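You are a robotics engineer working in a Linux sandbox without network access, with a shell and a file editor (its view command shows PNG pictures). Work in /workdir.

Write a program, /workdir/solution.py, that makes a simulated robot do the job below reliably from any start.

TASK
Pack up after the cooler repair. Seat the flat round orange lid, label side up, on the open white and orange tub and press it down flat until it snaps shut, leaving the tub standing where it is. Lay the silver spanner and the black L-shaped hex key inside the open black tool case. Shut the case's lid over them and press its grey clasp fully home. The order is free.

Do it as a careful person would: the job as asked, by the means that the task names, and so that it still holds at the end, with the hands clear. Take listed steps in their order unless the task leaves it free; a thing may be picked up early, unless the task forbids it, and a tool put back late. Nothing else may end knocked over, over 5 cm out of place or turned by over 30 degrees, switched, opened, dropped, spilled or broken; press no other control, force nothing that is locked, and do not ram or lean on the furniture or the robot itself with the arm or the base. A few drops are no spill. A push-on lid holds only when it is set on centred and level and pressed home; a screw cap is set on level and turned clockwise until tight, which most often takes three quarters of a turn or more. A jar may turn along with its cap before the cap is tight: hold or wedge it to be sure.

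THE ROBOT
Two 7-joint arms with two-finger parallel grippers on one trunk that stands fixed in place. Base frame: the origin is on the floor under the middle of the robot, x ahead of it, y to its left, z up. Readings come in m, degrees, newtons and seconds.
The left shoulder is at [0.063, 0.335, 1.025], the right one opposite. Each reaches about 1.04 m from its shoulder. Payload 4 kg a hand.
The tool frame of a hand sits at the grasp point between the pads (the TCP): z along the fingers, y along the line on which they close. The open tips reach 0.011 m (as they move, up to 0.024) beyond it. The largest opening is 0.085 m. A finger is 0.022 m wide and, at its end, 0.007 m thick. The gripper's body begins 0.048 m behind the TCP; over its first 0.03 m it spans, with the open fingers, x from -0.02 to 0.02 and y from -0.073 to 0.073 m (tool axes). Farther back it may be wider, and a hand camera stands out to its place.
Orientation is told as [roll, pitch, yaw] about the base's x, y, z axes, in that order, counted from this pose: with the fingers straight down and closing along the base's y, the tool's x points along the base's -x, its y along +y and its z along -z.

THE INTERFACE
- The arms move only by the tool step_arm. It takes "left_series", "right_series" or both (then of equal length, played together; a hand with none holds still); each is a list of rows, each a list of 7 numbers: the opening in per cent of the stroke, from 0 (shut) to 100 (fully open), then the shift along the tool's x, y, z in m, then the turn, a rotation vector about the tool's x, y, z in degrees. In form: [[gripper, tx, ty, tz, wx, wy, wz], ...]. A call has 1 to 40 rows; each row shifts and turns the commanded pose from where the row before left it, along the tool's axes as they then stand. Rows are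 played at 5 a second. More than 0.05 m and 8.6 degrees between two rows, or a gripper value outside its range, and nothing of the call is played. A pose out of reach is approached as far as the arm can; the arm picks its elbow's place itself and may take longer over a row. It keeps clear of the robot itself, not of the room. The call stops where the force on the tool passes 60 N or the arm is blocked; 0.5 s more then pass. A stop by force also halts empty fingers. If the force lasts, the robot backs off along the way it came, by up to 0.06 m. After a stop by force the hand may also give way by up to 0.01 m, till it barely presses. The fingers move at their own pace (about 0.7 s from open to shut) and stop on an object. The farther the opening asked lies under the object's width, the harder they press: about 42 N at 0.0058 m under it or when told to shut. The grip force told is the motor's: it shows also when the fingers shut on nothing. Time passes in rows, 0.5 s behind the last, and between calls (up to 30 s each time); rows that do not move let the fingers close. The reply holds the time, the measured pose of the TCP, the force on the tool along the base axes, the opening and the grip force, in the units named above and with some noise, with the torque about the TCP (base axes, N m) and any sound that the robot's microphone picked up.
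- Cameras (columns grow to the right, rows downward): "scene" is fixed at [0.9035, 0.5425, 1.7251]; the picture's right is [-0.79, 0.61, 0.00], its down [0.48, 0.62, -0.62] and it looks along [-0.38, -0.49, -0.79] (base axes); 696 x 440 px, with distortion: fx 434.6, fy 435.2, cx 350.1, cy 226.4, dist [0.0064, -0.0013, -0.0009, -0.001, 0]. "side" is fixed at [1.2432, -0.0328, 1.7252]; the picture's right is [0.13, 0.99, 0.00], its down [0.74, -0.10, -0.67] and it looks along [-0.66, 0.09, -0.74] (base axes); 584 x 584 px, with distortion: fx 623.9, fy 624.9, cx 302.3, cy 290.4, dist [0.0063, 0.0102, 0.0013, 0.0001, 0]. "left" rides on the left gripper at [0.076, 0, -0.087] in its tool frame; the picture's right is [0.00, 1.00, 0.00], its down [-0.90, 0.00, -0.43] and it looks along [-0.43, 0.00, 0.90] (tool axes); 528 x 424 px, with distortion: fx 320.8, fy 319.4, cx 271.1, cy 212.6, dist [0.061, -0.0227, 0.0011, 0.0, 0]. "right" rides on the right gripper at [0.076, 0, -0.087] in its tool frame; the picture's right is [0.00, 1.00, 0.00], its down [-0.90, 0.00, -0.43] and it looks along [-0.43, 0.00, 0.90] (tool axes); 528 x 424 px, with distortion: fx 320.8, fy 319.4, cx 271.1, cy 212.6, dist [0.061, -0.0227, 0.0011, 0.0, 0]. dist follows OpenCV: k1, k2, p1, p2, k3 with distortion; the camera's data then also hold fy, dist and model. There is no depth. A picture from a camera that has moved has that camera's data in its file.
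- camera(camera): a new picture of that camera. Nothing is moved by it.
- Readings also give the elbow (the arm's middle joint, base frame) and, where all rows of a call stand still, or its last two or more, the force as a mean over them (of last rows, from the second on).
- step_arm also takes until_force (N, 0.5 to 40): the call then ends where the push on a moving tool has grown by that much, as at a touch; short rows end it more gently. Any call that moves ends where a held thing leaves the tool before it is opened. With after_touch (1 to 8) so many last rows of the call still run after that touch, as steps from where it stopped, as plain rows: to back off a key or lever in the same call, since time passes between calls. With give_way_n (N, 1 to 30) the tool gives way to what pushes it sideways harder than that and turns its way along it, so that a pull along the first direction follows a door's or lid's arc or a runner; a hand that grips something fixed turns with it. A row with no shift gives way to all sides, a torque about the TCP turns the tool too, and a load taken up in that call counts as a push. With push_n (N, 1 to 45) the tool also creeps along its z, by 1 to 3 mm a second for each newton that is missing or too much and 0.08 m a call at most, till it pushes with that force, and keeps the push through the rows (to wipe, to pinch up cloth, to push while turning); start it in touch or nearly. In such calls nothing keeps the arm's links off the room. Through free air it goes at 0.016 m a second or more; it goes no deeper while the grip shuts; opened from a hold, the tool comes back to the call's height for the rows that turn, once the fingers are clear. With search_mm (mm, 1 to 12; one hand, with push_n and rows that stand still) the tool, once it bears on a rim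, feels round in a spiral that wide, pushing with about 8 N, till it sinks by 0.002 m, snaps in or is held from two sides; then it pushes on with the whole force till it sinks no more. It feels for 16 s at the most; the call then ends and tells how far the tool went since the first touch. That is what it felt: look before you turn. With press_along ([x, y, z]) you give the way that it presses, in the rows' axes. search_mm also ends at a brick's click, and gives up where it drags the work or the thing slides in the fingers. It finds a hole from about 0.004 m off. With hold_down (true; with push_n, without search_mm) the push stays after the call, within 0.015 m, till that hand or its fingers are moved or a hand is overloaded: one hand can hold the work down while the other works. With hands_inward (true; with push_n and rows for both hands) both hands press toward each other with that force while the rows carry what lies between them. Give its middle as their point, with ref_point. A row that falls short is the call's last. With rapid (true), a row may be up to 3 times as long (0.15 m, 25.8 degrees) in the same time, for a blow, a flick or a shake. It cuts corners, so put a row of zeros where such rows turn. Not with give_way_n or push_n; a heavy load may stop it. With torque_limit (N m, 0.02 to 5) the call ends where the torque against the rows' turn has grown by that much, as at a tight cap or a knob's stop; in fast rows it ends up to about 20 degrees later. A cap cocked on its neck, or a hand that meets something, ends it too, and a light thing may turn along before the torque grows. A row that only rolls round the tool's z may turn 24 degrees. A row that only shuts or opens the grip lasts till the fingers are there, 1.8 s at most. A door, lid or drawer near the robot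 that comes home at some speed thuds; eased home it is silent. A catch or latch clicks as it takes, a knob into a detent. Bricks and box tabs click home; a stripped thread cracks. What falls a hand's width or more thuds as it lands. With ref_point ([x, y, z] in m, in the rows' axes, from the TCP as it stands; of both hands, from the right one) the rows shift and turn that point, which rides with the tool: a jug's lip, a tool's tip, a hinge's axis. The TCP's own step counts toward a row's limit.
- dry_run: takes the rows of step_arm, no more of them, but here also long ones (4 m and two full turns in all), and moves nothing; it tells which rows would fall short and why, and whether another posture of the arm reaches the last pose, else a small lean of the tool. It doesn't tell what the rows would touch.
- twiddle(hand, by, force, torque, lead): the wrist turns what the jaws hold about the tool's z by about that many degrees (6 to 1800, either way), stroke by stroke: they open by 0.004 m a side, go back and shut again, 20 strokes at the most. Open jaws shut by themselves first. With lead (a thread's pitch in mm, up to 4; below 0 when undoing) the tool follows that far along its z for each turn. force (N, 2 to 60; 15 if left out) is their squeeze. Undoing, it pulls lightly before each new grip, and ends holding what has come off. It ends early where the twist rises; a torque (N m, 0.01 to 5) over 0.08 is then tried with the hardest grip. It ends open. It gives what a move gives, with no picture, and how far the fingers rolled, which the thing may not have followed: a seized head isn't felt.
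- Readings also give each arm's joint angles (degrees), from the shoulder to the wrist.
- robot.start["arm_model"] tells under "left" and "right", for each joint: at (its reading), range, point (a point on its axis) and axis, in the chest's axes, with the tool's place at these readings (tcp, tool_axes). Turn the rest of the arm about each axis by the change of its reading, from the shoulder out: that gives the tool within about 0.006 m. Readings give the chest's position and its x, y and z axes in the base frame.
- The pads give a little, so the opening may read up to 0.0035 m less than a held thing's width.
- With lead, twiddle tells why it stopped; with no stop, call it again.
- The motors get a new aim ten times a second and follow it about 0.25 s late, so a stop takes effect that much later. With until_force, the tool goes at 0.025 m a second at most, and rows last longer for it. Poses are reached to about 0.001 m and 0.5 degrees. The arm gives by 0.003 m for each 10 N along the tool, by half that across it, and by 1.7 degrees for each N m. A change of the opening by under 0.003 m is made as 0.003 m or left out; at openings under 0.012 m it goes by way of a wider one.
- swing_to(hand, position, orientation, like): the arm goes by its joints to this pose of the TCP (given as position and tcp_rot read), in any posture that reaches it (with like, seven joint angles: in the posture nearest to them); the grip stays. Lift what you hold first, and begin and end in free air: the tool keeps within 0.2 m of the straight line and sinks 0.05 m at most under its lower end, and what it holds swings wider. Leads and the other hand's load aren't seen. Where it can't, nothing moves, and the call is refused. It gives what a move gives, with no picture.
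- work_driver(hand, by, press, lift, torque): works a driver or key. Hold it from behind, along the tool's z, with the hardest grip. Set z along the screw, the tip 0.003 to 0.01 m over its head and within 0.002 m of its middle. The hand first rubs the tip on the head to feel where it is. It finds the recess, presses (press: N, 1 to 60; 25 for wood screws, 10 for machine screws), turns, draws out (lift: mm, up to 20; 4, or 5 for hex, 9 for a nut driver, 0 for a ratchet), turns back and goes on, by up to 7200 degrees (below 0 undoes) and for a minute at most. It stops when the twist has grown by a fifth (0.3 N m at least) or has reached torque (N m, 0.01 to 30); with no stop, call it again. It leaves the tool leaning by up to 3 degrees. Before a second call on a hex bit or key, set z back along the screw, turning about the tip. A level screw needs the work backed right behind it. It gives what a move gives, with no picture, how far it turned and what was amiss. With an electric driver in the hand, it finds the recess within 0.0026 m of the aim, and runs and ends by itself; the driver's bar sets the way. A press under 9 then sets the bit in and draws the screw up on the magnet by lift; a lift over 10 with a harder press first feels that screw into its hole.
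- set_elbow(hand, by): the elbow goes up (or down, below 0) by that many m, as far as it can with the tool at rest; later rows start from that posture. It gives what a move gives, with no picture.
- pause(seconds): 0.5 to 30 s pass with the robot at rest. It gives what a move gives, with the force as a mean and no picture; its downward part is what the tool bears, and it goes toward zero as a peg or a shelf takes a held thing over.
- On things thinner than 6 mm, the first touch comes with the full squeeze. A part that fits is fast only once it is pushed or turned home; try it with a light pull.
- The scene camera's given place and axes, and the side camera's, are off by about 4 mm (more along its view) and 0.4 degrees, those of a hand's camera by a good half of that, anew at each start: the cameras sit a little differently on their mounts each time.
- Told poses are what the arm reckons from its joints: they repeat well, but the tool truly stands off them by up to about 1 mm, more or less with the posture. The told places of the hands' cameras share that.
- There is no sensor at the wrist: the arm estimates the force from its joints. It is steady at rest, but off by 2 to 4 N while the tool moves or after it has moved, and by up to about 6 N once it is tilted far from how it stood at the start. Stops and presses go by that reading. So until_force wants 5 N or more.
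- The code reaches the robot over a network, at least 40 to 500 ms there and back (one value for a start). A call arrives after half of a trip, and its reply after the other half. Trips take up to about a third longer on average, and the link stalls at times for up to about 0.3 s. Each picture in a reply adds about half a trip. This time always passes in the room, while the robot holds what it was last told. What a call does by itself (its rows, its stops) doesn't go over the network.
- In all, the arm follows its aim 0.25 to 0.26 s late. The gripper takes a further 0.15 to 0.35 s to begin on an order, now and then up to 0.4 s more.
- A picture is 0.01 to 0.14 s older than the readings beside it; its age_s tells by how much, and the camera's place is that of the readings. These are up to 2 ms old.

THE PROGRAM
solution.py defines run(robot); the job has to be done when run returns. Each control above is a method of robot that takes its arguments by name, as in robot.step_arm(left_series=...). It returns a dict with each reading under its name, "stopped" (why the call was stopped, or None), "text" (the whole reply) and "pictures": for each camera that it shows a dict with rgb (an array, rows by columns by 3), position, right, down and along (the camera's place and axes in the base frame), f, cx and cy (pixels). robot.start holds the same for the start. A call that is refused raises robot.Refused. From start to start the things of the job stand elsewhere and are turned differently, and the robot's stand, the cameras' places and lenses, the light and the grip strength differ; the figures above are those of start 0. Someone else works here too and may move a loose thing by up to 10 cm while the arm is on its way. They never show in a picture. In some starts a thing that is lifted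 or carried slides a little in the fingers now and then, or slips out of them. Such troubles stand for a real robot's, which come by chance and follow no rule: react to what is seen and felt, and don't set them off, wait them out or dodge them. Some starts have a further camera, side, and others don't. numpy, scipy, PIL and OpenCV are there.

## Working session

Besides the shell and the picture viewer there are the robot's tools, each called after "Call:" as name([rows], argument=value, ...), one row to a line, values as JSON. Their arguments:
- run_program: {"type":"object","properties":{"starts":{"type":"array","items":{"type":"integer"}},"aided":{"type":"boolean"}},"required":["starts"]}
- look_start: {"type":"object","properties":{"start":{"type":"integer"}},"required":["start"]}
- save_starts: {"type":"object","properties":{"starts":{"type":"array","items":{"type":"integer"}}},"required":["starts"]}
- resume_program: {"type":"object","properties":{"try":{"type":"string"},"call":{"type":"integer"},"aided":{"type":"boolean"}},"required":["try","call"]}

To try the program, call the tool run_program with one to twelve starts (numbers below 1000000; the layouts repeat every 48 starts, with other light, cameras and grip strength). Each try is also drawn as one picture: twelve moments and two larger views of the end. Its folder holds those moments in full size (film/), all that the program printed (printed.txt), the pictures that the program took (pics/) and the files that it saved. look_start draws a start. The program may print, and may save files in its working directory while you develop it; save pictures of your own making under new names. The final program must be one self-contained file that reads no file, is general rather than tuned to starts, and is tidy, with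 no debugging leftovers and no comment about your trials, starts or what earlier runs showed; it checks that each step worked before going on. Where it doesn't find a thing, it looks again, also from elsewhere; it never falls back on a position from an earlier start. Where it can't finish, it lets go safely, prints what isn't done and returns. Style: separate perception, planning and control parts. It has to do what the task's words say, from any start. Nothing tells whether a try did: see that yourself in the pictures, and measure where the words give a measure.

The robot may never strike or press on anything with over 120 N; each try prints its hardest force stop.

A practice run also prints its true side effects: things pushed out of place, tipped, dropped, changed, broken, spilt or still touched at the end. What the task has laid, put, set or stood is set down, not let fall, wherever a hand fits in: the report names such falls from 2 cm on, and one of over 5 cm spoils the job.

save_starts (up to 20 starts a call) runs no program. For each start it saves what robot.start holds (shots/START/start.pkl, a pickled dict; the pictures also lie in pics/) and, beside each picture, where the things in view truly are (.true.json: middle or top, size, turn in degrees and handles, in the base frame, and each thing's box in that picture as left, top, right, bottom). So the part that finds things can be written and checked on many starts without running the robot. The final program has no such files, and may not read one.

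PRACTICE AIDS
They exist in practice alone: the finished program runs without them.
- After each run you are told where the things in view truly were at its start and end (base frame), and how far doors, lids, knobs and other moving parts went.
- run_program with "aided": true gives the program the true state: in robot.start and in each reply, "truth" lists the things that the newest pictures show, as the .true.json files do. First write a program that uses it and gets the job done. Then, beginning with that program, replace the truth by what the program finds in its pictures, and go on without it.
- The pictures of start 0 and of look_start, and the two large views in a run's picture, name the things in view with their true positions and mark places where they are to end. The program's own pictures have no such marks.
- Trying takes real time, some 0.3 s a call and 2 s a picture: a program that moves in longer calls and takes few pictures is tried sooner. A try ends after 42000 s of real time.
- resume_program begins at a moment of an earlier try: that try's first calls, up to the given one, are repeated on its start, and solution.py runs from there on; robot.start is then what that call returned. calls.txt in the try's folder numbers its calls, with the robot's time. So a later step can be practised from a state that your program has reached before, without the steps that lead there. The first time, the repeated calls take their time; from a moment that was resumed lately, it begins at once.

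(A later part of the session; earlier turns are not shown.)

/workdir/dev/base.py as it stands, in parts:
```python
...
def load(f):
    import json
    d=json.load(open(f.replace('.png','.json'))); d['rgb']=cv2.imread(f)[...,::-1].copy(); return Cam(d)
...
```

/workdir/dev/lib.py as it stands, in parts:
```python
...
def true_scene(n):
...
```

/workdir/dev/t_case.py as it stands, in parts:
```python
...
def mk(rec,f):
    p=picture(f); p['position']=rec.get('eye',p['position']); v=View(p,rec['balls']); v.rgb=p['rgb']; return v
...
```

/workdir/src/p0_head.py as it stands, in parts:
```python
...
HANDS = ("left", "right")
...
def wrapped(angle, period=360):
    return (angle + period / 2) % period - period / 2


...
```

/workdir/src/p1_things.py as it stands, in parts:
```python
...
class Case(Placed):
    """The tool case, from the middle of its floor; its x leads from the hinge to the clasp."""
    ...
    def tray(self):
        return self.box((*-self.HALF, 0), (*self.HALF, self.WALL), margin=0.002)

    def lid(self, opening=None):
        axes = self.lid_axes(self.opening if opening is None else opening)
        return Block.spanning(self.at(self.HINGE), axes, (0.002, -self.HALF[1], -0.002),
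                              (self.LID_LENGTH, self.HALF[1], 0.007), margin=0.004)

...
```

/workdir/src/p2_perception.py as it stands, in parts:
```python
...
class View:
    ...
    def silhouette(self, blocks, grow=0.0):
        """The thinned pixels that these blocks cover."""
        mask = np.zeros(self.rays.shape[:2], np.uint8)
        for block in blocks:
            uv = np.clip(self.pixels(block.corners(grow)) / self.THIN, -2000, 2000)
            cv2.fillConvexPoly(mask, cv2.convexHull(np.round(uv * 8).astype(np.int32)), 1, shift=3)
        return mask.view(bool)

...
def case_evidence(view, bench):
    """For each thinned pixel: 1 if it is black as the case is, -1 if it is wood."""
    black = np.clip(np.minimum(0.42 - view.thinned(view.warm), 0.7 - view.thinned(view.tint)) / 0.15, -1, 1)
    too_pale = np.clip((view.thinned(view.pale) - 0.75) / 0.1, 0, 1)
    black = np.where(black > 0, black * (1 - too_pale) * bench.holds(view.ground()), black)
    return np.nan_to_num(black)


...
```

```bash
cd /workdir && cat src/p4*.py | sed -n 400,730p; cat src/p5*.py; cat dev/trace.py dev/diag.py dev/t_carry.py dev/ed.py
```

```text
    """Looks at the tool that has just been laid in the case."""
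    body, scene, kind = station.body, station.scene, laid.kind
    body.grip(hand, STROKE)
    if station.case_has_left():
        raise Setback("the case is not where it was")
    tool = find_tool([body.view(hand)], kind, scene, laid.origin, in_case=True) or laid
    print("in case:", kind.name, tool is laid, (tool.origin - laid.origin).round(3))
    if scene.case.has_at_wall(tool):
        raise Setback(f"the {kind.name} does not lie flat in the case")
    return tool


def bring_within_reach(station, tool):
    """Moves a tool that cannot be taken to the case from where it lies."""
    scene, planner = station.scene, station.planner()
    if not (tool.level or scene.case.has_at_wall(tool)):
        relay = plan_tool_transfer(planner, scene, tool, relay_options)
        if relay:
            return transfer_tool(station, tool, relay, relay_options)
        rake = planner.best(raking_options(planner, scene, tool))
        if rake:
            return rake_tool(station, tool, rake)
    free_tool(station, tool, planned(planner.best(freeing_options(planner, scene, tool)), f"reach the {tool.kind.name}"))


def stow_tool(station, kind):
    """Lays the tool in the case, or else brings it to where that can be done; tells whether it is in."""
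    scene, case = station.scene, station.case()
    station.case_has_left()
    tool = seen(scene.tools.get(kind) or station.look_for(kind), kind.name)
    plan = None if case.has_at_wall(tool) else plan_tool_transfer(station.planner(), scene, tool, stowing_options)
    if plan:
        scene.stowed[kind] = check_stowed(station, plan.hand, transfer_tool(station, tool, plan, stowing_options))
    elif tool.level and not case.has_at_wall(tool):
        scene.stowed[kind] = tool
    else:
        bring_within_reach(station, tool)
    return kind in scene.stowed


# ---------------------------------------------------------------- the case

def shut_case(station):
    """Takes the lid's edge loosely between the fingers and eases it down."""
    body, scene = station.body, station.scene
    plan = station.go_by(lowering_options(scene.case), "reach the case's lid")
    hand, (_, astride, *arc, sliding_off, away) = plan.hand, plan.poses
    station.confirm_case(hand)
    body.move(hand, [backed_off(astride, 0.035)], body.BRISK)
    if body.feel(hand, astride, 8):
        raise Setback("the fingers met the case's lid")
    body.grip(hand, plan.opening)
    body.move(hand, arc, 0.006)
    body.move(hand, [sliding_off], body.CREEPING)
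    body.move(hand, [away], body.BRISK)
    scene.case.opening = 0


def come_down_on(body, hand, pose, name, slack=0.005):
    """The finger tips feel for a top, which they should find in this pose."""
    body.move(hand, [shifted(pose, 0.016 * UP)], body.BRISK)
    body.feel(hand, shifted(pose, -0.01 * UP))
    if abs(body.pose(hand).p[2] - pose.p[2]) > slack:
        raise Setback(f"the {name} is not felt where it should be")


def draw_along(body, hand, shift, depth):
    """The finger tips bear on what they touch, by aiming this deep into it, and slide it."""
    bearing = shifted(body.pose(hand), -depth * UP)
    drawn = shifted(bearing, shift + 0.003 * unit(shift))   # the arm lags under the drag
    body.follow(hand, [bearing, drawn], 0.006)
    return drawn


def drag_case(station, shift):
    body, scene = station.body, station.scene
    plan = station.go_by(case_drag_options(station.planner(), station.case(), shift), "slide the case")
    hand, down = plan.hand, plan.poses[2]
    station.confirm_case(hand)
    body.grip(hand, plan.opening)
    come_down_on(body, hand, down, "shut case", 0.007)
    draw_along(body, hand, shift, 0.012)
    scene.move_case(Case(*(scene.case.origin + shift)[:2], scene.case.yaw, 0))
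    scene.case_handled = True
    body.ease_off(hand, 0.04 * UP)
    body.move(hand, plan.poses[-1:], body.BRISK)


def hold_case(station, pinch):
    """The other hand bears on the shut lid, so that the case stays put when its clasp is pressed."""
    body = station.body
    plan = station.go(planned(plan_holding(station.planner(), pinch, station.scene.case), "hold the case"))
    body.grip(plan.hand, 0)
    come_down_on(body, plan.hand, plan.poses[-1], "shut case")
    station.scene.case_handled = True
    for force in (38, 30, 24):      # as hard as the arm can in this posture
        body.press(plan.hand, -UP, force - 12)
        if body.press(plan.hand, -UP, force, hold_down=True):
            return plan
    raise Setback("the case cannot be held down")


def raise_flap(body, case, pinch):
    """Pinches the flap lightly and swings it up, unless it stands up already."""
    hand = pinch.hand
    above, beside, *arc = clasp_lift(case, pinch.lean, pinch.side)
    body.grip(hand, PINCH_OPENING)
    body.move(hand, [above], body.BRISK)
    if body.feel(hand, beside, 8):
        raise Setback("the fingers met something over the clasp")
    body.grip(hand, Case.FLAP_WIDTH - 0.0025)
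    if body.width(hand) > Case.FLAP_WIDTH + 0.004:
        raise Setback("the fingers hold something wider than the clasp")
    if body.width(hand) > Case.FLAP_WIDTH - 0.002:
        body.follow(hand, arc, 0.002)
    body.grip(hand, PINCH_OPENING)


def press_clasp(body, case, pinch):
    """Presses ever harder on the raised flap, until it clicks or the case slides off."""
    hand, ahead = pinch.hand, case.axes[:, 0]
    before = clasp_push(case, pinch.lean, pinch.side)
    body.move(hand, [shifted(before, 0.006 * ahead)], body.SLOW)
    body.grip(hand, 0)
    body.feel(hand, shifted(before, -0.04 * ahead), 8)
    if pinch.lean < 0:      # the tips' edge bears on the flap: higher up it has more leverage
        body.ease_off(hand, 0.006 * ahead)
        higher = shifted(body.aims[hand], (before.p[2] + 0.007 - body.aims[hand].p[2]) * UP)
        body.move(hand, [higher], body.SLOW)
        body.feel(hand, shifted(higher, -0.015 * ahead), 8)
    downward = np.clip((pinch.lean + 8) / 80, 0, 0.27)    # just enough not to ride up the flap
    for force in (15, 22, 28, 33, 37, 42):
        kept = body.press(hand, unit(-ahead - downward * UP), force, rows=8)
        if not kept or "click" in body.sounds or (before.p - body.pose(hand).p) @ ahead > 0.06:
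            break
    print("clasp force", force)
    body.ease_off(hand, 0.04 * unit(ahead + 0.25 * UP))
    body.move(hand, pinch.poses[:1], body.BRISK)


def close_clasp(station):
    """Does the next thing toward a clasped case, and tells whether the clasp has clicked home."""
    body, scene = station.body, station.scene
    if station.case().opening > 0:
        shut_case(station)
        return False
    shift = planned(plan_case_shift(station.planner(), scene), "reach the clasp")
    if shift.any():
        drag_case(station, shift)
        return False
    pinch = station.go(planned(plan_clasping(station.planner(), scene.case), "reach the clasp"))
    station.confirm_case(pinch.hand)
    hold = hold_case(station, pinch)
    station.confirm_case(pinch.hand)
    body.sounds.clear()
    with station.forgiving(lambda: "click" in body.sounds):
        raise_flap(body, scene.case, pinch)
        press_clasp(body, scene.case, pinch)
        body.ease_off(hold.hand, 0.05 * UP)
        body.move(hold.hand, hold.poses[:1], body.BRISK)
    if "click" not in body.sounds:
        raise Setback("the clasp did not click")
    return True


def put_case_back(station):
    """Slides the case back if the robot has moved it, and tells whether it was seen in its place."""
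    shift = station.scene.case_home - station.case().origin
    if np.linalg.norm(shift) < 0.02:
        return True
    drag_case(station, shift)
    return False


# ---------------------------------------------------------------- the orange lid

def slide_lid(station):
    """Draws the lid with a finger tip until its rim juts over the bench's edge."""
    body, scene = station.body, station.scene
    goal = planned(plan_lid_slide(station.planner(), scene), "take the lid")
    plan = station.go_by(stroke_options(station.planner(), [scene.lid, goal], ("lid", "bench")), "slide the lid")
    hand, R = plan.hand, plan.poses[0].R
    for _ in range(4):
        view = body.view(hand)
        lid = find_lid([view], scene, [LID_HEIGHT], scene.lid)
        if lid is None or level_gap(lid, scene.lid) > 0.025:
            raise Setback("the lid is not where it was")
        scene.lid, scene.bench = lid, find_bench_edge(view, scene.bench, goal)
        if abs(scene.bench.depth(lid) - OVER_EDGE) < 0.005 and level_gap(lid, goal) < 0.02:
            return station.park(hand)
        goal = goal - (scene.bench.depth(goal) - OVER_EDGE) * scene.bench.axes[:, 0]
        body.grip(hand, 0)
        come_down_on(body, hand, tip_on(lid, R), "lid")
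        drawn = draw_along(body, hand, goal - lid, 0.003)
        body.move(hand, [shifted(drawn, 0.02 * UP), backed_off(drawn, 0.12)], body.BRISK)
        body.grip(hand, STROKE)
        scene.lid = goal
    raise Setback("the lid does not follow the finger")


def take_lid(station):
    """Takes the jutting lid by its rim; gives the plan, and the lid's place in the hand's axes."""
    body, scene = station.body, station.scene
    plan = station.go(planned(plan_lid_grip(station.planner(), scene.bench, scene.lid, scene.tub), "take the lid"))
    hand, (_, grip, *lifted) = plan.hand, plan.poses
    body.grip(hand, plan.opening)
    if body.feel(hand, grip, 8):
        raise Setback("the fingers met something at the lid")
    body.grip(hand, 0)
    if not holds(body, hand, LID_HEIGHT):
        raise Setback("the lid is not in the fingers")
    body.move(hand, lifted, body.SLOW)
    in_hand, scene.lid = (scene.lid - grip.p) @ grip.R, None
    return plan, in_hand


def see_held_lid(station, hand, in_hand, view):
    """The lid's place in the hand's axes as this picture shows it, or None."""
    pose = station.body.pose(hand)
    expected = pose.p + pose.R @ in_hand
    lid = find_lid([view], station.scene, [expected[2] - BENCH], expected)
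    return None if lid is None else (lid - pose.p) @ pose.R


def bring_lid(station, hand, in_hand):
    """Brings the lid beside the tub, where the other hand's camera sees both; gives them and the picture."""
    body, scene, watcher = station.body, station.scene, other_hand(hand)
    R, eyes = body.aims[hand].R, []
    for _ in range(4):
        plan = station.go_by(lid_place_options(hand, scene.tub, in_hand, R), "bring the lid to the tub")
        station.go(planned(plan_watching(station.planner(), plan, scene.tub, eyes), "watch the lid"))
        view = body.view(watcher)
        held, tub = see_held_lid(station, hand, in_hand, view), find_tub([view], scene)
        if held is None or tub is None:
            eyes.append(view.eye)
        elif level_gap(tub, scene.tub) < 0.02:
            return held, tub, view
        else:
            in_hand, scene.tub = held, tub
        station.park(watcher)
    raise Setback("lid and tub are not seen side by side")


def lower_lid(station, hand, in_hand):
    """Lowers the lid onto the tub's rim, watched all the way; gives the tub and the poses that follow."""
    body = station.body
    in_hand, tub, first_view = bring_lid(station, hand, in_hand)
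    R = body.aims[hand].R
    body.move(hand, lid_place_poses(tub, in_hand, R)[1:2], body.SLOW)
    held = see_held_lid(station, hand, in_hand, body.view(other_hand(hand)))
    in_hand = in_hand if held is None else held
    hover, above, laid, *rest = lid_place_poses(tub, in_hand, R)
    body.move(hand, [above], body.SLOW)
    body.feel(hand, laid, 8)
    hiding = [lid_block(pose.p + R @ in_hand) for pose in (hover, laid)]
    tub_stands = looks_unchanged(first_view, body.view(other_hand(hand)), tub_block(tub), hiding)
    if not (tub_stands and holds(body, hand, LID_HEIGHT)):
        body.move(hand, [above, shifted(hover, 0.02 * UP)], body.SLOW)
        raise Setback("the lid has slipped out" if tub_stands else "the tub is not where it was")
    return tub, rest


def return_lid(station, taking, in_hand):
    """Lays the held lid back on the bench's edge."""
    hand, way_back = taking.hand, taking.poses[:0:-1]
    station.park(other_hand(hand))
    station.go_by([Option(0, hand, way_back, LID_OPENING, ("bench",), load=lid_load(in_hand))], "put the lid back")
    station.body.move(hand, way_back[1:], station.body.SLOW)
    station.at_work[hand] = taking


def lay_lid(station):
    """Carries the lid to the tub, lays it on the rim and pushes it on into its seat."""
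    body, scene = station.body, station.scene
    taking, in_hand = take_lid(station)
    hand = taking.hand
    try:
        tub, (clear, before, pushed, away) = lower_lid(station, hand, in_hand)
    except Setback:
        if holds(body, hand, LID_HEIGHT):
            return_lid(station, taking, in_hand)
        raise
    body.grip(hand, LID_OPENING)
    body.move(hand, [clear], body.SLOW)
    body.grip(hand, 0)
    body.move(hand, [before], body.SLOW)
    body.follow(hand, [pushed], 0.002, until_force=10)
    body.move(hand, [before, away], body.SLOW)
    lid = seen(find_lid([body.view(other_hand(hand))], scene, [LID_ON_TUB], tub), "lid")
    print("lid off", (lid - tub).round(4))
    if level_gap(lid, tub) > 0.03:
        raise Setback("the lid is not on the tub")
    scene.lid = scene.tub + lid - tub
    station.park(other_hand(hand), hand)


def press_lid(station):
    """A finger tip draws the loose lid to the tub's middle, if it is not there, and presses it until it snaps."""
    body, scene = station.body, station.scene
    to_middle = (scene.tub - scene.lid) * (1, 1, 0)
    plan = station.go_by(stroke_options(station.planner(), [scene.lid], ("lid", "tub")), "press the lid")
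    hand, R = plan.hand, plan.poses[0].R
    lid = find_lid([body.view(hand)], scene, [LID_ON_TUB], scene.lid)
    if lid is None or level_gap(lid, scene.lid) > 0.02:
        raise Setback("the tub is not where it was")
    body.sounds.clear()
    with station.forgiving(lambda: "snap" in body.sounds):
        body.grip(hand, 0)
        come_down_on(body, hand, tip_on(lid + to_middle, R), "lid", 0.008)
        if np.linalg.norm(to_middle) > 0.003:
            draw_along(body, hand, to_middle, 0.003)
        for force in (15, 22, 28, 33, 39, 45):
            if not body.press(hand, -UP, force) or "snap" in body.sounds:
                break
        print("pressed", force, body.sounds)
        body.ease_off(hand, 0.04 * UP)
        body.move(hand, plan.poses[-2:], body.BRISK)
    if "snap" not in body.sounds:
        raise Setback("the lid did not snap")


def seal_tub(station):
    """Puts the lid on the tub, if it is not there, and snaps it shut."""
    seen(station.scene.lid, "lid")
    seen(station.scene.tub, "tub")
    if not station.scene.lid_is_on_tub():
        slide_lid(station)
        lay_lid(station)
    press_lid(station)
    return True


# ================================================================ the job

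TRIES, ROUNDS = 7, 2


def carry_out(station, step):
    """Repeats a step, each time after a new look, until it tells that it is done."""
    search = station.scene.bench is None
    for tried in range(TRIES):
        try:
            if search:
                station.survey(thorough=tried > 0)
            else:
                station.glance()
            search = False
            if step(station):
                return True
        except Setback as setback:
            print(f"setback: {setback}")
            search = search or isinstance(setback, Unseen)
            station.withdraw()
    return False


Step = namedtuple("Step", "action needs if_undone")

STOW_SPANNER = Step(lambda station: stow_tool(station, SPANNER), (), "the spanner is not in the case")
STOW_HEX_KEY = Step(lambda station: stow_tool(station, HEX_KEY), (), "the hex key is not in the case")
CLOSE_CASE = Step(close_clasp, (STOW_SPANNER, STOW_HEX_KEY), "the case is not shut and clasped")
SEAL_TUB = Step(seal_tub, (), "the lid is not snapped onto the tub")


def run(robot):
    station = Station(robot)
    undone, case_in_place = [STOW_SPANNER, STOW_HEX_KEY, CLOSE_CASE, SEAL_TUB], True
    for step in undone * ROUNDS:
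        if step in undone and not any(needed in undone for needed in step.needs):
            if carry_out(station, step.action):
                undone.remove(step)
            if step is CLOSE_CASE:
                case_in_place = carry_out(station, put_case_back)
    with contextlib.suppress(Setback):
        station.park()
    faults = [step.if_undone for step in undone] + ["the case is not back in its place"] * (not case_in_place)
    print("not done: " + "; ".join(faults) if faults else "done")


# ---- development tracing
import json as _json, pickle as _pickle, time as _time, traceback as _tb, sys as _sys
_log=open('trace.txt','w'); _views=[]; _T={}; _n=[0]
def _where():
    return '<'.join([f.name for f in _tb.extract_stack()[:-2] if f.name not in('play','follow','run','<module>','attempt','_run','_run_code','_run_module_as_main')][::-1][:3])
def _brief(reply):
    o=''
    for t in reply.get('truth',[]):
        k=t['name']+(' body' if t['name']=='tool case' and 'top' not in t else ''); v=[t.get(x) for x in('centre','yaw','tilt','now') if x in t]
        if k not in _T or str(_T[k][0])!=str(v): o+=f' | {k[-9:]} {v}'.replace(', ',' ')
        _T[k]=(v,t)
    return o
_note=Body.note
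def _traced_note(self,reply):
    old=self.readings; _note(self,reply); _n[0]+=1
    h=max(HANDS,key=lambda h:np.abs(np.subtract(reply[h+'_joint angles'],old[h+'_joint angles'])).sum()+1000*abs(reply[h+'_grip_width']-old[h+'_grip_width']))
    print(_n[0],f"{reply['clock']:.0f}",_where(),h[0],reply[h+'_position'],'F',reply[h+'_wrist_force'],'w',reply[h+'_grip_width'],(reply['stopped'] or '')[:70],re.findall(r'heard: .*',reply['text']) or '',_brief(reply),file=_log,flush=True)
Body.note=_traced_note
_vinit=View.__init__
def _traced_view(self,camera):
    real=self.robot; got=[]
    class Spy:
        Refused=real.Refused
        def camera(s,**k): got.append(real.camera(**k)); return got[0]
    def init(v,picture,*a): _vinit(v,picture,*a); got[1:]=a[:1]
    self.robot=Spy(); View.__init__=init
    try: v=_view(self,camera)
    finally: self.robot=real; View.__init__=_vinit
    _n[0]+=1; print(_n[0],"VIEW",len(_views),camera,_where()[:30],_brief(got[0]),file=_log,flush=True)
    _views.append(dict(call=_n[0],camera=camera,where=_where(),balls=got[1],eye=v.eye,truth={k:x[1] for k,x in _T.items()},seen=[t['name'] for t in got[0].get('truth',[])])); _pickle.dump(_views,open('views.pkl','wb'))
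    return v
_view=Body.view; Body.view=_traced_view
def _show(x):
    if isinstance(x,Placed): return f"{x.origin[:2].round(4)} {wrapped(x.yaw):.1f} {getattr(x,'opening','')}"
    if isinstance(x,Mount): return f'{(x.shift*1000).round(1)} {x.quality:.2f}'
    if isinstance(x,Option): return f"{x.hand} {x.cost:.2f} "+str({k:np.round(v,2).tolist() for k,v in vars(x).items() if k in('leans','lean','side','back','tip')})
    return str(np.round(x,4)) if isinstance(x,np.ndarray) else str(x)[:80]
def _spy(name):
    f=globals()[name]
    def g(*a,**k):
        t=_time.process_time(); r=f(*a,**k); print('     ',name,_show(r),f'{_time.process_time()-t:.1f}s',file=_log,flush=True); return r
    globals()[name]=g
for _f in [n for n in list(globals()) if n.startswith(('find_','plan_')) and n not in('find_border','find_circle')]: _spy(_f)
def _plain(x):
    if isinstance(x,(Placed,Block,Scene)): return ('obj',type(x).__name__,_plain(vars(x)))
    if isinstance(x,ToolKind): return ('kind',x.name)
    if isinstance(x,dict): return ('dict',[(_plain(k),_plain(v)) for k,v in x.items()])
    if isinstance(x,list): return [_plain(v) for v in x]
    return x
_withdraw=Station.withdraw; _dumps=[]
def _traced_withdraw(self):
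    print('      SETBACK',len(_dumps),_sys.exc_info()[1],file=_log,flush=True)
    _dumps.append((_plain(self.scene),{h:self.body.posture(h) for h in HANDS})); _pickle.dump(_dumps,open('scenes.pkl','wb')); _withdraw(self)
Station.withdraw=_traced_withdraw
_hl=has_left
def has_left(before,after,blocks):
    c=after.thinned(after.tint-before.tint)[after.silhouette(blocks)&(before.thinned(before.tint)<0.5)]
    print('      has_left',int(np.sum(c>0.45)),int(np.isfinite(c).sum()),len(c),file=_log,flush=True); return _hl(before,after,blocks)
exec(open('/workdir/dev/lib.py').read())
from collections import Counter
def setup(n):
    st,sc=true_scene(n); arms={h:Arm(st,h) for h in HANDS}; Q={h:arms[h].postures(survey_pose(y,0.42))[0] for h,y in(('left',0.42),('right',-0.42))}
    return sc,arms,Q
def worst(P,o):
    balls,touching=loaded_hand(o.opening,o.load); B=carried(balls,traced(o.poses)); res=[]
    for name,block in P.blocks.items():
        if name in o.ignores: continue
        d=block.distance(B[...,:3])-B[...,3]-block.margin
        if name in o.touches: d[:,:touching]=9
        i=np.unravel_index(d.argmin(),d.shape); res.append((d.min(),name,f'{i[0]}/{len(d)}',tuple(balls[i[1]].round(3).tolist())))
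    oa=P.other_arm(o.hand); f=B.reshape(-1,4); res.append(((cdist(f[:,:3],oa[:,:3])-f[:,3:]-oa[:,3]).min()-0.015,'other arm','',''))
    return min(res)
def why(P,opts,show=3,maxn=30):
    C=Counter(); near=[]; ok=[]; sm=9
    for o in opts:
        s=P.arms[o.hand].stretch(o.poses); sm=min(sm,s.max())
        if s.max()>P.LONGEST: C['far']+=1; continue
        if s.min()<P.SHORTEST: C['near']+=1; continue
        w=worst(P,o)
        if w[0]<=0: C[w[1]]+=1; near.append((round(w[0],4),*w[1:],o.hand,{k:v for k,v in vars(o).items() if k in('leans','lean','side','way') and k!='way' or k=='way' and len(v)==2})); continue
        ok.append(o)
    ok.sort(key=lambda o:o.cost)
    for o in ok[:maxn]:
        oa=P.other_arm(o.hand)
        if not P.find_postures(o,oa): C['postures']+=1
        elif o.route is not None and not P.find_route(o,oa): C['route']+=1
        else: C['OK']+=1
    print('  ',dict(C),'least stretch %.3f'%sm)
    if not C['OK']:
        for x in sorted(near,key=lambda x:-x[0])[:show]: print('     ',x)
    return ok
def unplain(x):
    if isinstance(x,tuple) and x[0]=='obj': o=object.__new__(globals()[x[1]]); vars(o).update(unplain(x[2])); return o
    if isinstance(x,tuple) and x[0]=='kind': return {k.name:k for k in TOOLS}[x[1]]
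    if isinstance(x,tuple) and x[0]=='dict': return {unplain(k):unplain(v) for k,v in x[1]}
    if isinstance(x,list): return [unplain(v) for v in x]
    return x
def dumped(run,i):
    sc,Q=pickle.load(open(f'/workdir/runs/{run}/scenes.pkl','rb'))[i]; sc=unplain(sc); st=pickle.load(open(f'/workdir/shots/{int(run.split("start")[1])%48}/start.pkl','rb'))
    return sc,Planner({h:Arm(st,h) for h in HANDS},sc,Q)
exec(open('/workdir/dev/diag.py').read())
for n in map(int,sys.argv[1:]) if sys.argv[1:] else range(36):
    sc,arms,Q=setup(n); Q={h:arms[h].postures(parking_options(h)[0].poses[0])[0] for h in HANDS}; out=f'{n}'
    for k in TOOLS:
        t0=time.time(); tool=sc.tools[k]
        for hop in range(3):
            P=Planner(arms,sc,Q)
            for placing in(stowing_options,relay_options):
                g=plan_tool_transfer(P,sc,tool,placing)
                if g: break
            if not g:
                r=P.best(raking_options(P,sc,tool)); out+=' RAKE' if r else ' NONE'
                if not r: break
                tool=tool.put(tool.origin+(r.poses[3].p-r.poses[2].p)*(1,1,0)*0.85,0); sc.tools[k]=tool; continue
            L=P.supposing(g.hand,g.postures[-1]); p=L.best(placing(L,sc,g.hand,tool,g.poses[1])); c=np.array([x.p for x in p.poses[:-3]])
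            out+=f" | {k.name[0]} {'relay ' if placing is relay_options else ''}{g.hand[0]} lean {g.lean} {'HIGH' if c[:,2].max()>BENCH+0.2 else 'round' if len(c)>3 else 'low'} risk {fall_risk(sc.bench,c):.1f} depth {sc.bench.depth(c).min():.2f} cost {g.cost:.1f}+{p.cost:.1f}"
            tool=p.laid
            if placing is stowing_options: sc.stowed[k]=tool; del sc.tools[k]; break
            sc.tools[k]=tool
        out+=f' {time.time()-t0:.0f}s'
    print(out,flush=True)
def sub(part,old,new,count=1):
    import glob
    p=glob.glob(f'/workdir/src/{part}_*.py')[0] if len(part)==2 else part; s=open(p).read()
    assert s.count(old)>=1,('missing',old); assert count!=1 or s.count(old)==1,('many',old)
    open(p,'w').write(s.replace(old,new))
```

```bash
cd /workdir && cat dev/lib.py dev/t_case.py dev/t_open.py dev/mk_caseset.py dev/t_show.py; ls runs | tail -40; ls shots | wc -l
```

```text
import glob,json,pickle,time,sys,os,warnings
def source(parts='p0 p1 p2 p3'):
    return ''.join(open(glob.glob(f'/workdir/src/{p}_*.py')[0]).read() for p in parts.split())
exec(source())
def picture(f):
    d=json.load(open(f.replace('.png','.json'))); d['rgb']=cv2.imread(f)[...,::-1].copy(); return d
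def hand_view(f,opening=0.085):
    d=picture(f); A=np.column_stack([d['right'],d['down'],d['along']]); C=np.array([[0,1,0],[-0.903,0,-0.43],[-0.43,0,0.903]]).T
    R=A@C.T; p=np.array(d['position'])-R@[0.076,0,-0.087]
    v=View(d,carried(hand_balls(opening),[Pose(p,R)])[0]); v.rgb=d['rgb']; return v
def draw(v,blocks=(),pts=(),s=1):
    im=cv2.resize(v.rgb[...,::-1].copy(),None,fx=s,fy=s); m=np.isnan(v.warm); m=cv2.resize(m.astype(np.uint8),None,fx=s,fy=s)>0; im[m]=im[m]//2+(60,0,0)
    for b in blocks:
        uv=(v.pixels(b.corners())+0.5)*s-0.5; cv2.polylines(im,[cv2.convexHull(np.round(np.clip(uv,-3000,3000)*8).astype(np.int32))],True,(0,255,0),1,cv2.LINE_AA,3)
    for P in pts:
        for u in (v.pixels(np.atleast_2d(P))+0.5)*s-0.5: cv2.circle(im,tuple(np.round(np.clip(u,-3000,3000)*8).astype(int).tolist()),8,(255,255,0),-1,cv2.LINE_AA,3)
    return im
def true_case(T):
    L=T['tool case lid']; f=np.cross([0,0,1],L['axis']); yaw=yaw_of(f)
    if 'tool case clasp' in T: yaw=yaw_of(np.array(T['tool case clasp']['pivot'])-L['pivot'])
    c=np.array(L['pivot'])+0.101*heading(yaw); return Case(c[0],c[1],yaw,L['now'])
def wrap(a,m=360): return (a+m/2)%m-m/2
sys.path.insert(0,'/workdir/dev')
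from lay import layout
def true_scene(n):
    T=layout(n); st=pickle.load(open(f'/workdir/shots/{n}/start.pkl','rb')); sc=Scene()
    V=[View(st['pictures'][c],np.zeros((0,4))) for c in st['pictures'] if c not in HANDS]
    if 'lid' in T: lid=np.array(T['lid']['centre'])
    else: lid=max((on_bench(x,y,LID_HEIGHT) for x in np.arange(0.37,0.58,0.05) for y in(0.22,0.27,0.32)),key=lambda c:max(climb(lambda p:label_agreement(v,c+[*p,0]),(0,0),(0.004,0.004),1)[1] for v in V))
    lid[2]=BENCH+LID_HEIGHT; sc.lid=lid; sc.bench=Bench(lid[0]-0.09,lid[1]+0.33,0); sc.cooler=Cooler(*(sc.bench.origin[:2]+[0.606,-0.935]),16)
    sc.case=true_case(T); sc.tub=on_bench(*T['hand cleaner tub']['centre'][:2],TUB_HEIGHT); sc.clutter=[upright_cylinder(on_bench(lid[0]+0.41,lid[1]+0.09),0.07,0.05)]
    for k in(SPANNER,HEX_KEY):
        t=T[k.name]; c=np.array(t['centre'])+(yawed(t['yaw'])@[0.007,-0.0155,0] if k is HEX_KEY else 0); sc.tools[k]=Tool(k,c[0],c[1],t['yaw'])
    return st,sc
exec(open('/workdir/dev/lib.py').read())
def run_views(d):
    V=pickle.load(open(f'{d}/views.pkl','rb')); F=[f for f in sorted(glob.glob(f'{d}/pics/*.png')) if not os.path.basename(f).startswith('000_')]
    return list(zip(V,F))
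def mk(rec,f):
    p=picture(f); p['position']=rec.get('eye',p['position']); v=View(p,rec['balls']); v.rgb=p['rgb']; return v
if __name__=='__main__':
    d=sys.argv[1]; R=run_views(d); ims=[]
    for i in map(int,sys.argv[2:]):
        rec,f=R[i]; v=mk(rec,f); c=true_case(rec['truth']); 
        ims.append(draw(v,pts=[case_outline(v,c)[0]]))
    while len(ims)%3: ims.append(ims[0]*0)
    cv2.imwrite('tmp/m1.png',np.vstack([np.hstack(ims[i:i+3]) for i in range(0,len(ims),3)]))
exec(open('/workdir/dev/t_case.py').read().split("if __name__")[0])
def lid_edges(view,case,opening,mode):
    pts,out=block_outline(view,case.lid(opening),0.012); keep=pts[:,2]>BENCH+0.05; pts,out=pts[keep],out[keep]
    gap=(1.5 if view.hand else 3)*view.pixel_size(case.origin)+0.002
    a,b=view.sample(view.shade,np.stack([pts-gap*out,pts+gap*out]))
    return agreement(b-a,0.5).sum(),np.isfinite(a-b).sum()
def prep(v,hand):
    v.hand=hand; v.shade=np.log(v.bright+0.05)+np.clip(v.tint,0,1); return v
def est(V,c):
    O=np.arange(85,107,1.0); r=np.array([[lid_edges(v,c,o,0) for v in V] for o in O]); s=r[...,0].sum(1); i=s.argmax(); return O[i],s[i],r[i,:,1].sum()
rng=np.random.default_rng(0)
if sys.argv[1]=='runs':
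    rows=[]
    for d,kind,g,c in pickle.load(open('/workdir/tmp/caseset.pkl','rb')):
        V=[prep(mk(*x),x[0]['camera'] in HANDS) for x in g]; c0=Case(*c); c=Case(c[0]+rng.normal(0,0.002),c[1]+rng.normal(0,0.002),c[2]+rng.normal(0,0.8),c[3])
        o,s,n=est([v for v in V if v.hand][:2],c); o2,s2,n2=est(V,c)
        rows.append((c0.opening>5,s/max(n,1),s,abs(o-c0.opening),d,kind,len(V),round(c0.yaw),c0.opening,o,n,o2,round(s2),n2))
    op=[r for r in rows if r[0]]; sh=[r for r in rows if not r[0]]
    print('open err pct',np.percentile([r[3] for r in op],[50,75,90,100]))
    for r in sorted(op,key=lambda r:-r[3])[:10]: print('err',*[round(x,2) if isinstance(x,float) else x for x in r[1:]])
    for r in sorted(op,key=lambda r:r[2])[:10]: print('low',*[round(x,2) if isinstance(x,float) else x for x in r[1:]])
    for r in sorted(sh,key=lambda r:-r[2])[:8]: print('shut',*[round(x,2) if isinstance(x,float) else x for x in r[1:]])
else:
    for n in range(36):
        st,sc=true_scene(n); c=sc.case; o=[]
        for cam in('scene','side'):
            if cam in st['pictures']:
                a,s,k=est([prep(View(st['pictures'][cam]),False)],c); o.append(f'{cam} {a-c.opening:+.0f} {s:.0f}/{k}')
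        print(n,round(c.yaw),c.opening,*o)
exec(open('/workdir/dev/t_case.py').read().split("if __name__")[0])
S=[]
for d in sorted(glob.glob('/workdir/runs/*')):
    if not os.path.exists(d+'/views.pkl'): continue
    try: R=run_views(d)
    except Exception: continue
    i=0; last=None
    while i<len(R):
        rec,f=R[i]; w=rec['where'].split('<')
        kind='glance' if w[0] in('glance','survey') else 'close' if 'shut_case' in rec['where'] or 'confirm_case<shut' in rec['where'] else None
        if kind is None or 'tool case lid' not in rec['truth'] or 'eye' not in rec: i+=1; continue
        g=[R[i]]; i+=1
        while kind=='glance' and i<len(R) and R[i][0]['where'].split('<')[0] in(w[0],'case_has_left') and R[i][0]['call']-g[-1][0]['call']<=(3 if w[0]=='survey' else 1) and len(g)<5 and not (len(g)>=2 and w[0]=='glance' and R[i][0]['camera'] in HANDS): g.append(R[i]); i+=1
        T=g[-1][0]['truth']
        if T.get('tool case body',{}).get('tilt',0)>3: continue
        c=true_case(T); key=(kind,len(g),round(c.origin[0],2),round(c.origin[1],2),round(c.opening))
        if key!=last: S.append((os.path.basename(d),kind,g,(*c.origin[:2],c.yaw,c.opening)))
        last=key
pickle.dump(S,open('/workdir/tmp/caseset.pkl','wb'))
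from collections import Counter
print(len(S),Counter((k,c[3]>5) for _,k,_,c in S),sorted({int(d.split('start')[1]) for d,*_ in S}))
exec(open('/workdir/dev/t_case.py').read().split("if __name__")[0])
ims=[]
for a in sys.argv[1:]:
    d,i=a.split(':'); rec,f=run_views('runs/'+d)[int(i)]; ims.append(cv2.imread(f))
ims=[cv2.resize(i,(528,424)) for i in ims]
while len(ims)%3: ims.append(ims[0]*0)
cv2.imwrite('tmp/m1.png',np.vstack([np.hstack(ims[i:i+3]) for i in range(0,len(ims),3)]))
015_start9
016_start0
016_start7
017_start0
018_start0
019_start15
019_start4
020_start15
020_start3
021_start0
021_start1
021_start19
021_start8
022_start1
023_start0
024_start0
024_start1
024_start19
024_start8
025_start10
025_start2
025_start3
025_start4
025_start5
025_start6
025_start7
025_start9
026_start2
027_start2
027_start3
028_start9
029_start9
030_start10
030_start3
030_start4
030_start5
030_start6
030_start7
031_start6
032_start6
36
```

```bash
cd /workdir && cat > dev/t_wedge.py <<'EOF'
exec(open('/workdir/dev/t_case.py').read().split("if __name__")[0])
rng=np.random.default_rng(0)
for d,kind,g,c in pickle.load(open('/workdir/tmp/caseset.pkl','rb')):
    if kind!='glance' or c[3]<5: continue
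    n=int(d.split('start')[1]); st,sc=true_scene(n)
    V=[mk(*x) for x in g]; c0=Case(*c); o=[]
    for views in ([v for v,x in zip(V,g) if x[0]['camera'] in HANDS][:2],V):
        ev=[case_evidence(v,sc.bench) for v in views]; r=[]
        for k in range(3):
            cc=Case(c[0]+rng.normal(0,0.002),c[1]+rng.normal(0,0.002),c[2]+rng.normal(0,0.8),c[3])
            s=[sum(e[v.silhouette([cc.tray(),cc.lid(a)])].sum() for v,e in zip(views,ev)) for a in(92,105)]
            r.append(round(s[0]-s[1]))
        o.append(r)
    print(d,len(V),'yaw',round(wrapped(c[2])),'open',round(c[3]),o)
EOF
python3 dev/mk_caseset.py; python3 dev/t_wedge.py | sort -k6 -n | awk '{print}' | cut -c1-90 | head -120
```

```text
216 Counter({('glance', True): 105, ('glance', False): 90, ('close', True): 21}) [0, 1, 2, 3, 4, 5, 6, 7, 8, 9, 10, 19]
029_start9 2 yaw -133 open 89 [[657, 637, 619], [635, 677, 647]]
029_start9 4 yaw -133 open 89 [[633, 677, 609], [898, 829, 878]]
029_start9 5 yaw -133 open 89 [[652, 654, 669], [2164, 2146, 2201]]
030_start4 2 yaw -29 open 91 [[293, 320, 280], [311, 324, 296]]
021_start0 2 yaw -73 open 92 [[124, 106, 120], [123, 125, 112]]
021_start0 3 yaw -73 open 92 [[92, 90, 88], [759, 770, 738]]
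021_start1 2 yaw -111 open 92 [[375, 339, 312], [373, 374, 354]]
021_start1 3 yaw -111 open 92 [[356, 320, 372], [494, 458, 439]]
021_start19 2 yaw 141 open 92 [[501, 538, 473], [522, 544, 519]]
021_start19 3 yaw 141 open 92 [[568, 532, 511], [1112, 1090, 1139]]
021_start8 2 yaw 1 open 92 [[189, 213, 190], [206, 195, 169]]
021_start8 2 yaw 1 open 92 [[223, 203, 204], [207, 231, 220]]
021_start8 3 yaw 1 open 92 [[234, 208, 208], [454, 459, 451]]
024_start0 2 yaw -73 open 92 [[110, 104, 92], [113, 112, 103]]
024_start0 3 yaw -73 open 92 [[103, 87, 113], [644, 711, 644]]
024_start1 2 yaw -111 open 92 [[366, 324, 352], [368, 345, 338]]
024_start1 3 yaw -111 open 92 [[354, 362, 400], [390, 461, 385]]
024_start19 2 yaw 141 open 92 [[514, 501, 554], [509, 495, 513]]
024_start19 3 yaw 141 open 92 [[474, 504, 491], [1115, 1121, 991]]
024_start8 2 yaw 1 open 92 [[211, 196, 194], [206, 204, 211]]
024_start8 3 yaw 1 open 92 [[167, 206, 181], [403, 418, 440]]
026_start2 2 yaw -10 open 92 [[-13, -8, -4], [-10, -7, -14]]
026_start2 3 yaw -10 open 92 [[-7, -1, -7], [30, 20, 21]]
027_start2 2 yaw -10 open 92 [[-11, -6, -4], [-5, -11, -3]]
027_start2 3 yaw -10 open 92 [[-8, -9, -3], [13, 26, 20]]
027_start3 2 yaw 80 open 92 [[264, 242, 244], [244, 240, 246]]
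027_start3 2 yaw 80 open 92 [[271, 245, 241], [242, 247, 263]]
027_start3 2 yaw 80 open 92 [[277, 264, 225], [239, 253, 264]]
027_start3 3 yaw 80 open 92 [[260, 262, 262], [943, 944, 965]]
027_start3 4 yaw 80 open 92 [[364, 360, 370], [534, 514, 540]]
027_start3 4 yaw 80 open 92 [[366, 383, 388], [544, 532, 554]]
027_start3 4 yaw 80 open 92 [[372, 382, 372], [532, 538, 528]]
027_start3 4 yaw 80 open 92 [[374, 368, 384], [539, 539, 530]]
027_start3 4 yaw 80 open 92 [[376, 371, 384], [526, 519, 530]]
027_start3 4 yaw 80 open 92 [[388, 388, 389], [546, 557, 564]]
027_start3 4 yaw 80 open 92 [[390, 398, 391], [557, 544, 562]]
027_start3 4 yaw 80 open 92 [[392, 375, 381], [503, 512, 513]]
027_start3 4 yaw 80 open 92 [[397, 394, 394], [550, 553, 542]]
027_start3 5 yaw 80 open 92 [[236, 280, 269], [1426, 1399, 1429]]
027_start3 5 yaw 80 open 92 [[250, 269, 244], [1350, 1414, 1394]]
027_start3 5 yaw 80 open 92 [[259, 236, 254], [1401, 1419, 1416]]
027_start3 5 yaw 80 open 92 [[259, 240, 229], [1388, 1385, 1414]]
027_start3 5 yaw 80 open 92 [[259, 260, 276], [1394, 1438, 1424]]
027_start3 5 yaw 80 open 92 [[260, 263, 260], [1381, 1395, 1382]]
027_start3 5 yaw 80 open 92 [[272, 267, 253], [1399, 1368, 1333]]
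027_start3 5 yaw 80 open 92 [[282, 263, 260], [1439, 1348, 1363]]
027_start3 5 yaw 80 open 92 [[295, 268, 262], [1393, 1337, 1322]]
028_start9 2 yaw -148 open 92 [[723, 764, 757], [783, 731, 734]]
028_start9 2 yaw -148 open 92 [[756, 733, 744], [733, 748, 741]]
028_start9 3 yaw -148 open 92 [[773, 726, 746], [1325, 1358, 1222]]
028_start9 4 yaw -148 open 92 [[508, 540, 544], [733, 812, 810]]
028_start9 4 yaw -148 open 92 [[517, 520, 521], [782, 759, 654]]
028_start9 4 yaw -148 open 92 [[519, 528, 538], [859, 818, 830]]
028_start9 4 yaw -148 open 92 [[542, 553, 520], [809, 824, 787]]
028_start9 4 yaw -148 open 92 [[544, 531, 547], [817, 786, 812]]
028_start9 4 yaw -148 open 92 [[552, 552, 524], [787, 710, 800]]
028_start9 5 yaw -148 open 92 [[715, 737, 747], [2336, 2125, 2244]]
028_start9 5 yaw -148 open 92 [[726, 720, 714], [2237, 2095, 2346]]
028_start9 5 yaw -148 open 92 [[728, 689, 749], [2381, 2294, 2264]]
028_start9 5 yaw -148 open 92 [[737, 736, 643], [2267, 2306, 2278]]
028_start9 5 yaw -148 open 92 [[739, 721, 738], [2235, 2285, 2334]]
028_start9 5 yaw -148 open 92 [[746, 726, 748], [2344, 2351, 2249]]
029_start9 2 yaw -148 open 92 [[740, 740, 722], [742, 735, 752]]
029_start9 3 yaw -148 open 92 [[734, 745, 746], [1316, 1339, 1364]]
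029_start9 4 yaw -148 open 92 [[733, 714, 724], [1029, 1025, 1028]]
030_start10 5 yaw -3 open 92 [[16, 11, 15], [331, 359, 307]]
030_start3 2 yaw 80 open 92 [[235, 225, 273], [253, 228, 259]]
030_start3 4 yaw 80 open 92 [[260, 251, 261], [363, 342, 394]]
030_start3 5 yaw 80 open 92 [[229, 252, 225], [1121, 1131, 1104]]
030_start5 2 yaw 96 open 92 [[255, 270, 261], [274, 277, 266]]
030_start5 4 yaw 96 open 92 [[270, 276, 282], [544, 542, 522]]
030_start5 5 yaw 96 open 92 [[267, 273, 273], [1188, 1243, 1168]]
030_start6 2 yaw 91 open 92 [[270, 261, 295], [268, 277, 265]]
030_start6 4 yaw 91 open 92 [[297, 295, 271], [543, 564, 588]]
030_start6 5 yaw 91 open 92 [[295, 273, 309], [1170, 1118, 1125]]
030_start7 2 yaw 155 open 92 [[525, 554, 528], [530, 485, 498]]
030_start7 4 yaw 155 open 92 [[483, 511, 507], [1073, 1030, 1061]]
030_start7 5 yaw 155 open 92 [[483, 531, 509], [1279, 1278, 1307]]
029_start9 4 yaw -137 open 100 [[-57, 87, -32], [-204, -50, -70]]
021_start19 2 yaw 142 open 105 [[-485, -410, -310], [-352, -390, -475]]
024_start0 2 yaw -73 open 105 [[-209, -202, -211], [-202, -202, -192]]
024_start0 2 yaw -73 open 105 [[-217, -217, -208], [-197, -184, -192]]
024_start19 2 yaw 141 open 105 [[-287, -402, -320], [-402, -286, -405]]
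029_start9 2 yaw -148 open 105 [[-577, -613, -542], [-594, -530, -696]]
029_start9 2 yaw -148 open 105 [[-578, -585, -696], [-774, -560, -620]]
029_start9 2 yaw -148 open 105 [[-614, -654, -680], [-571, -753, -626]]
029_start9 2 yaw -148 open 105 [[-659, -591, -728], [-752, -647, -607]]
029_start9 4 yaw -138 open 105 [[-576, -642, -592], [-891, -976, -825]]
029_start9 4 yaw -143 open 105 [[-561, -570, -570], [-735, -887, -945]]
029_start9 4 yaw -146 open 105 [[-765, -606, -672], [-911, -964, -998]]
029_start9 4 yaw -148 open 105 [[-654, -698, -590], [-930, -811, -941]]
029_start9 4 yaw -148 open 105 [[-666, -676, -645], [-864, -884, -823]]
029_start9 4 yaw -148 open 105 [[-693, -729, -659], [-941, -971, -934]]
029_start9 4 yaw -148 open 105 [[-701, -606, -650], [-936, -704, -939]]
029_start9 4 yaw -148 open 105 [[-706, -662, -604], [-851, -850, -961]]
029_start9 5 yaw -143 open 105 [[-537, -538, -663], [-2026, -2396, -2078]]
029_start9 5 yaw -148 open 105 [[-653, -656, -702], [-2214, -2280, -1931]]
030_start10 2 yaw -2 open 105 [[-7, -5, 5], [5, 0, 0]]
030_start10 2 yaw -2 open 105 [[1, 3, 1], [9, 1, 1]]
030_start10 2 yaw -3 open 105 [[-8, -5, -6], [0, -1, -4]]
030_start10 4 yaw -4 open 105 [[-7, -4, 1], [-93, -67, -143]]
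030_start4 2 yaw -23 open 105 [[2, 3, 2], [2, 1, 2]]
030_start4 2 yaw -23 open 105 [[3, 5, 1], [5, 2, 1]]
030_start4 4 yaw -23 open 105 [[1, 0, 2], [3, 7, 5]]
030_start4 5 yaw -23 open 105 [[1, 0, 1], [10, -6, -10]]
```

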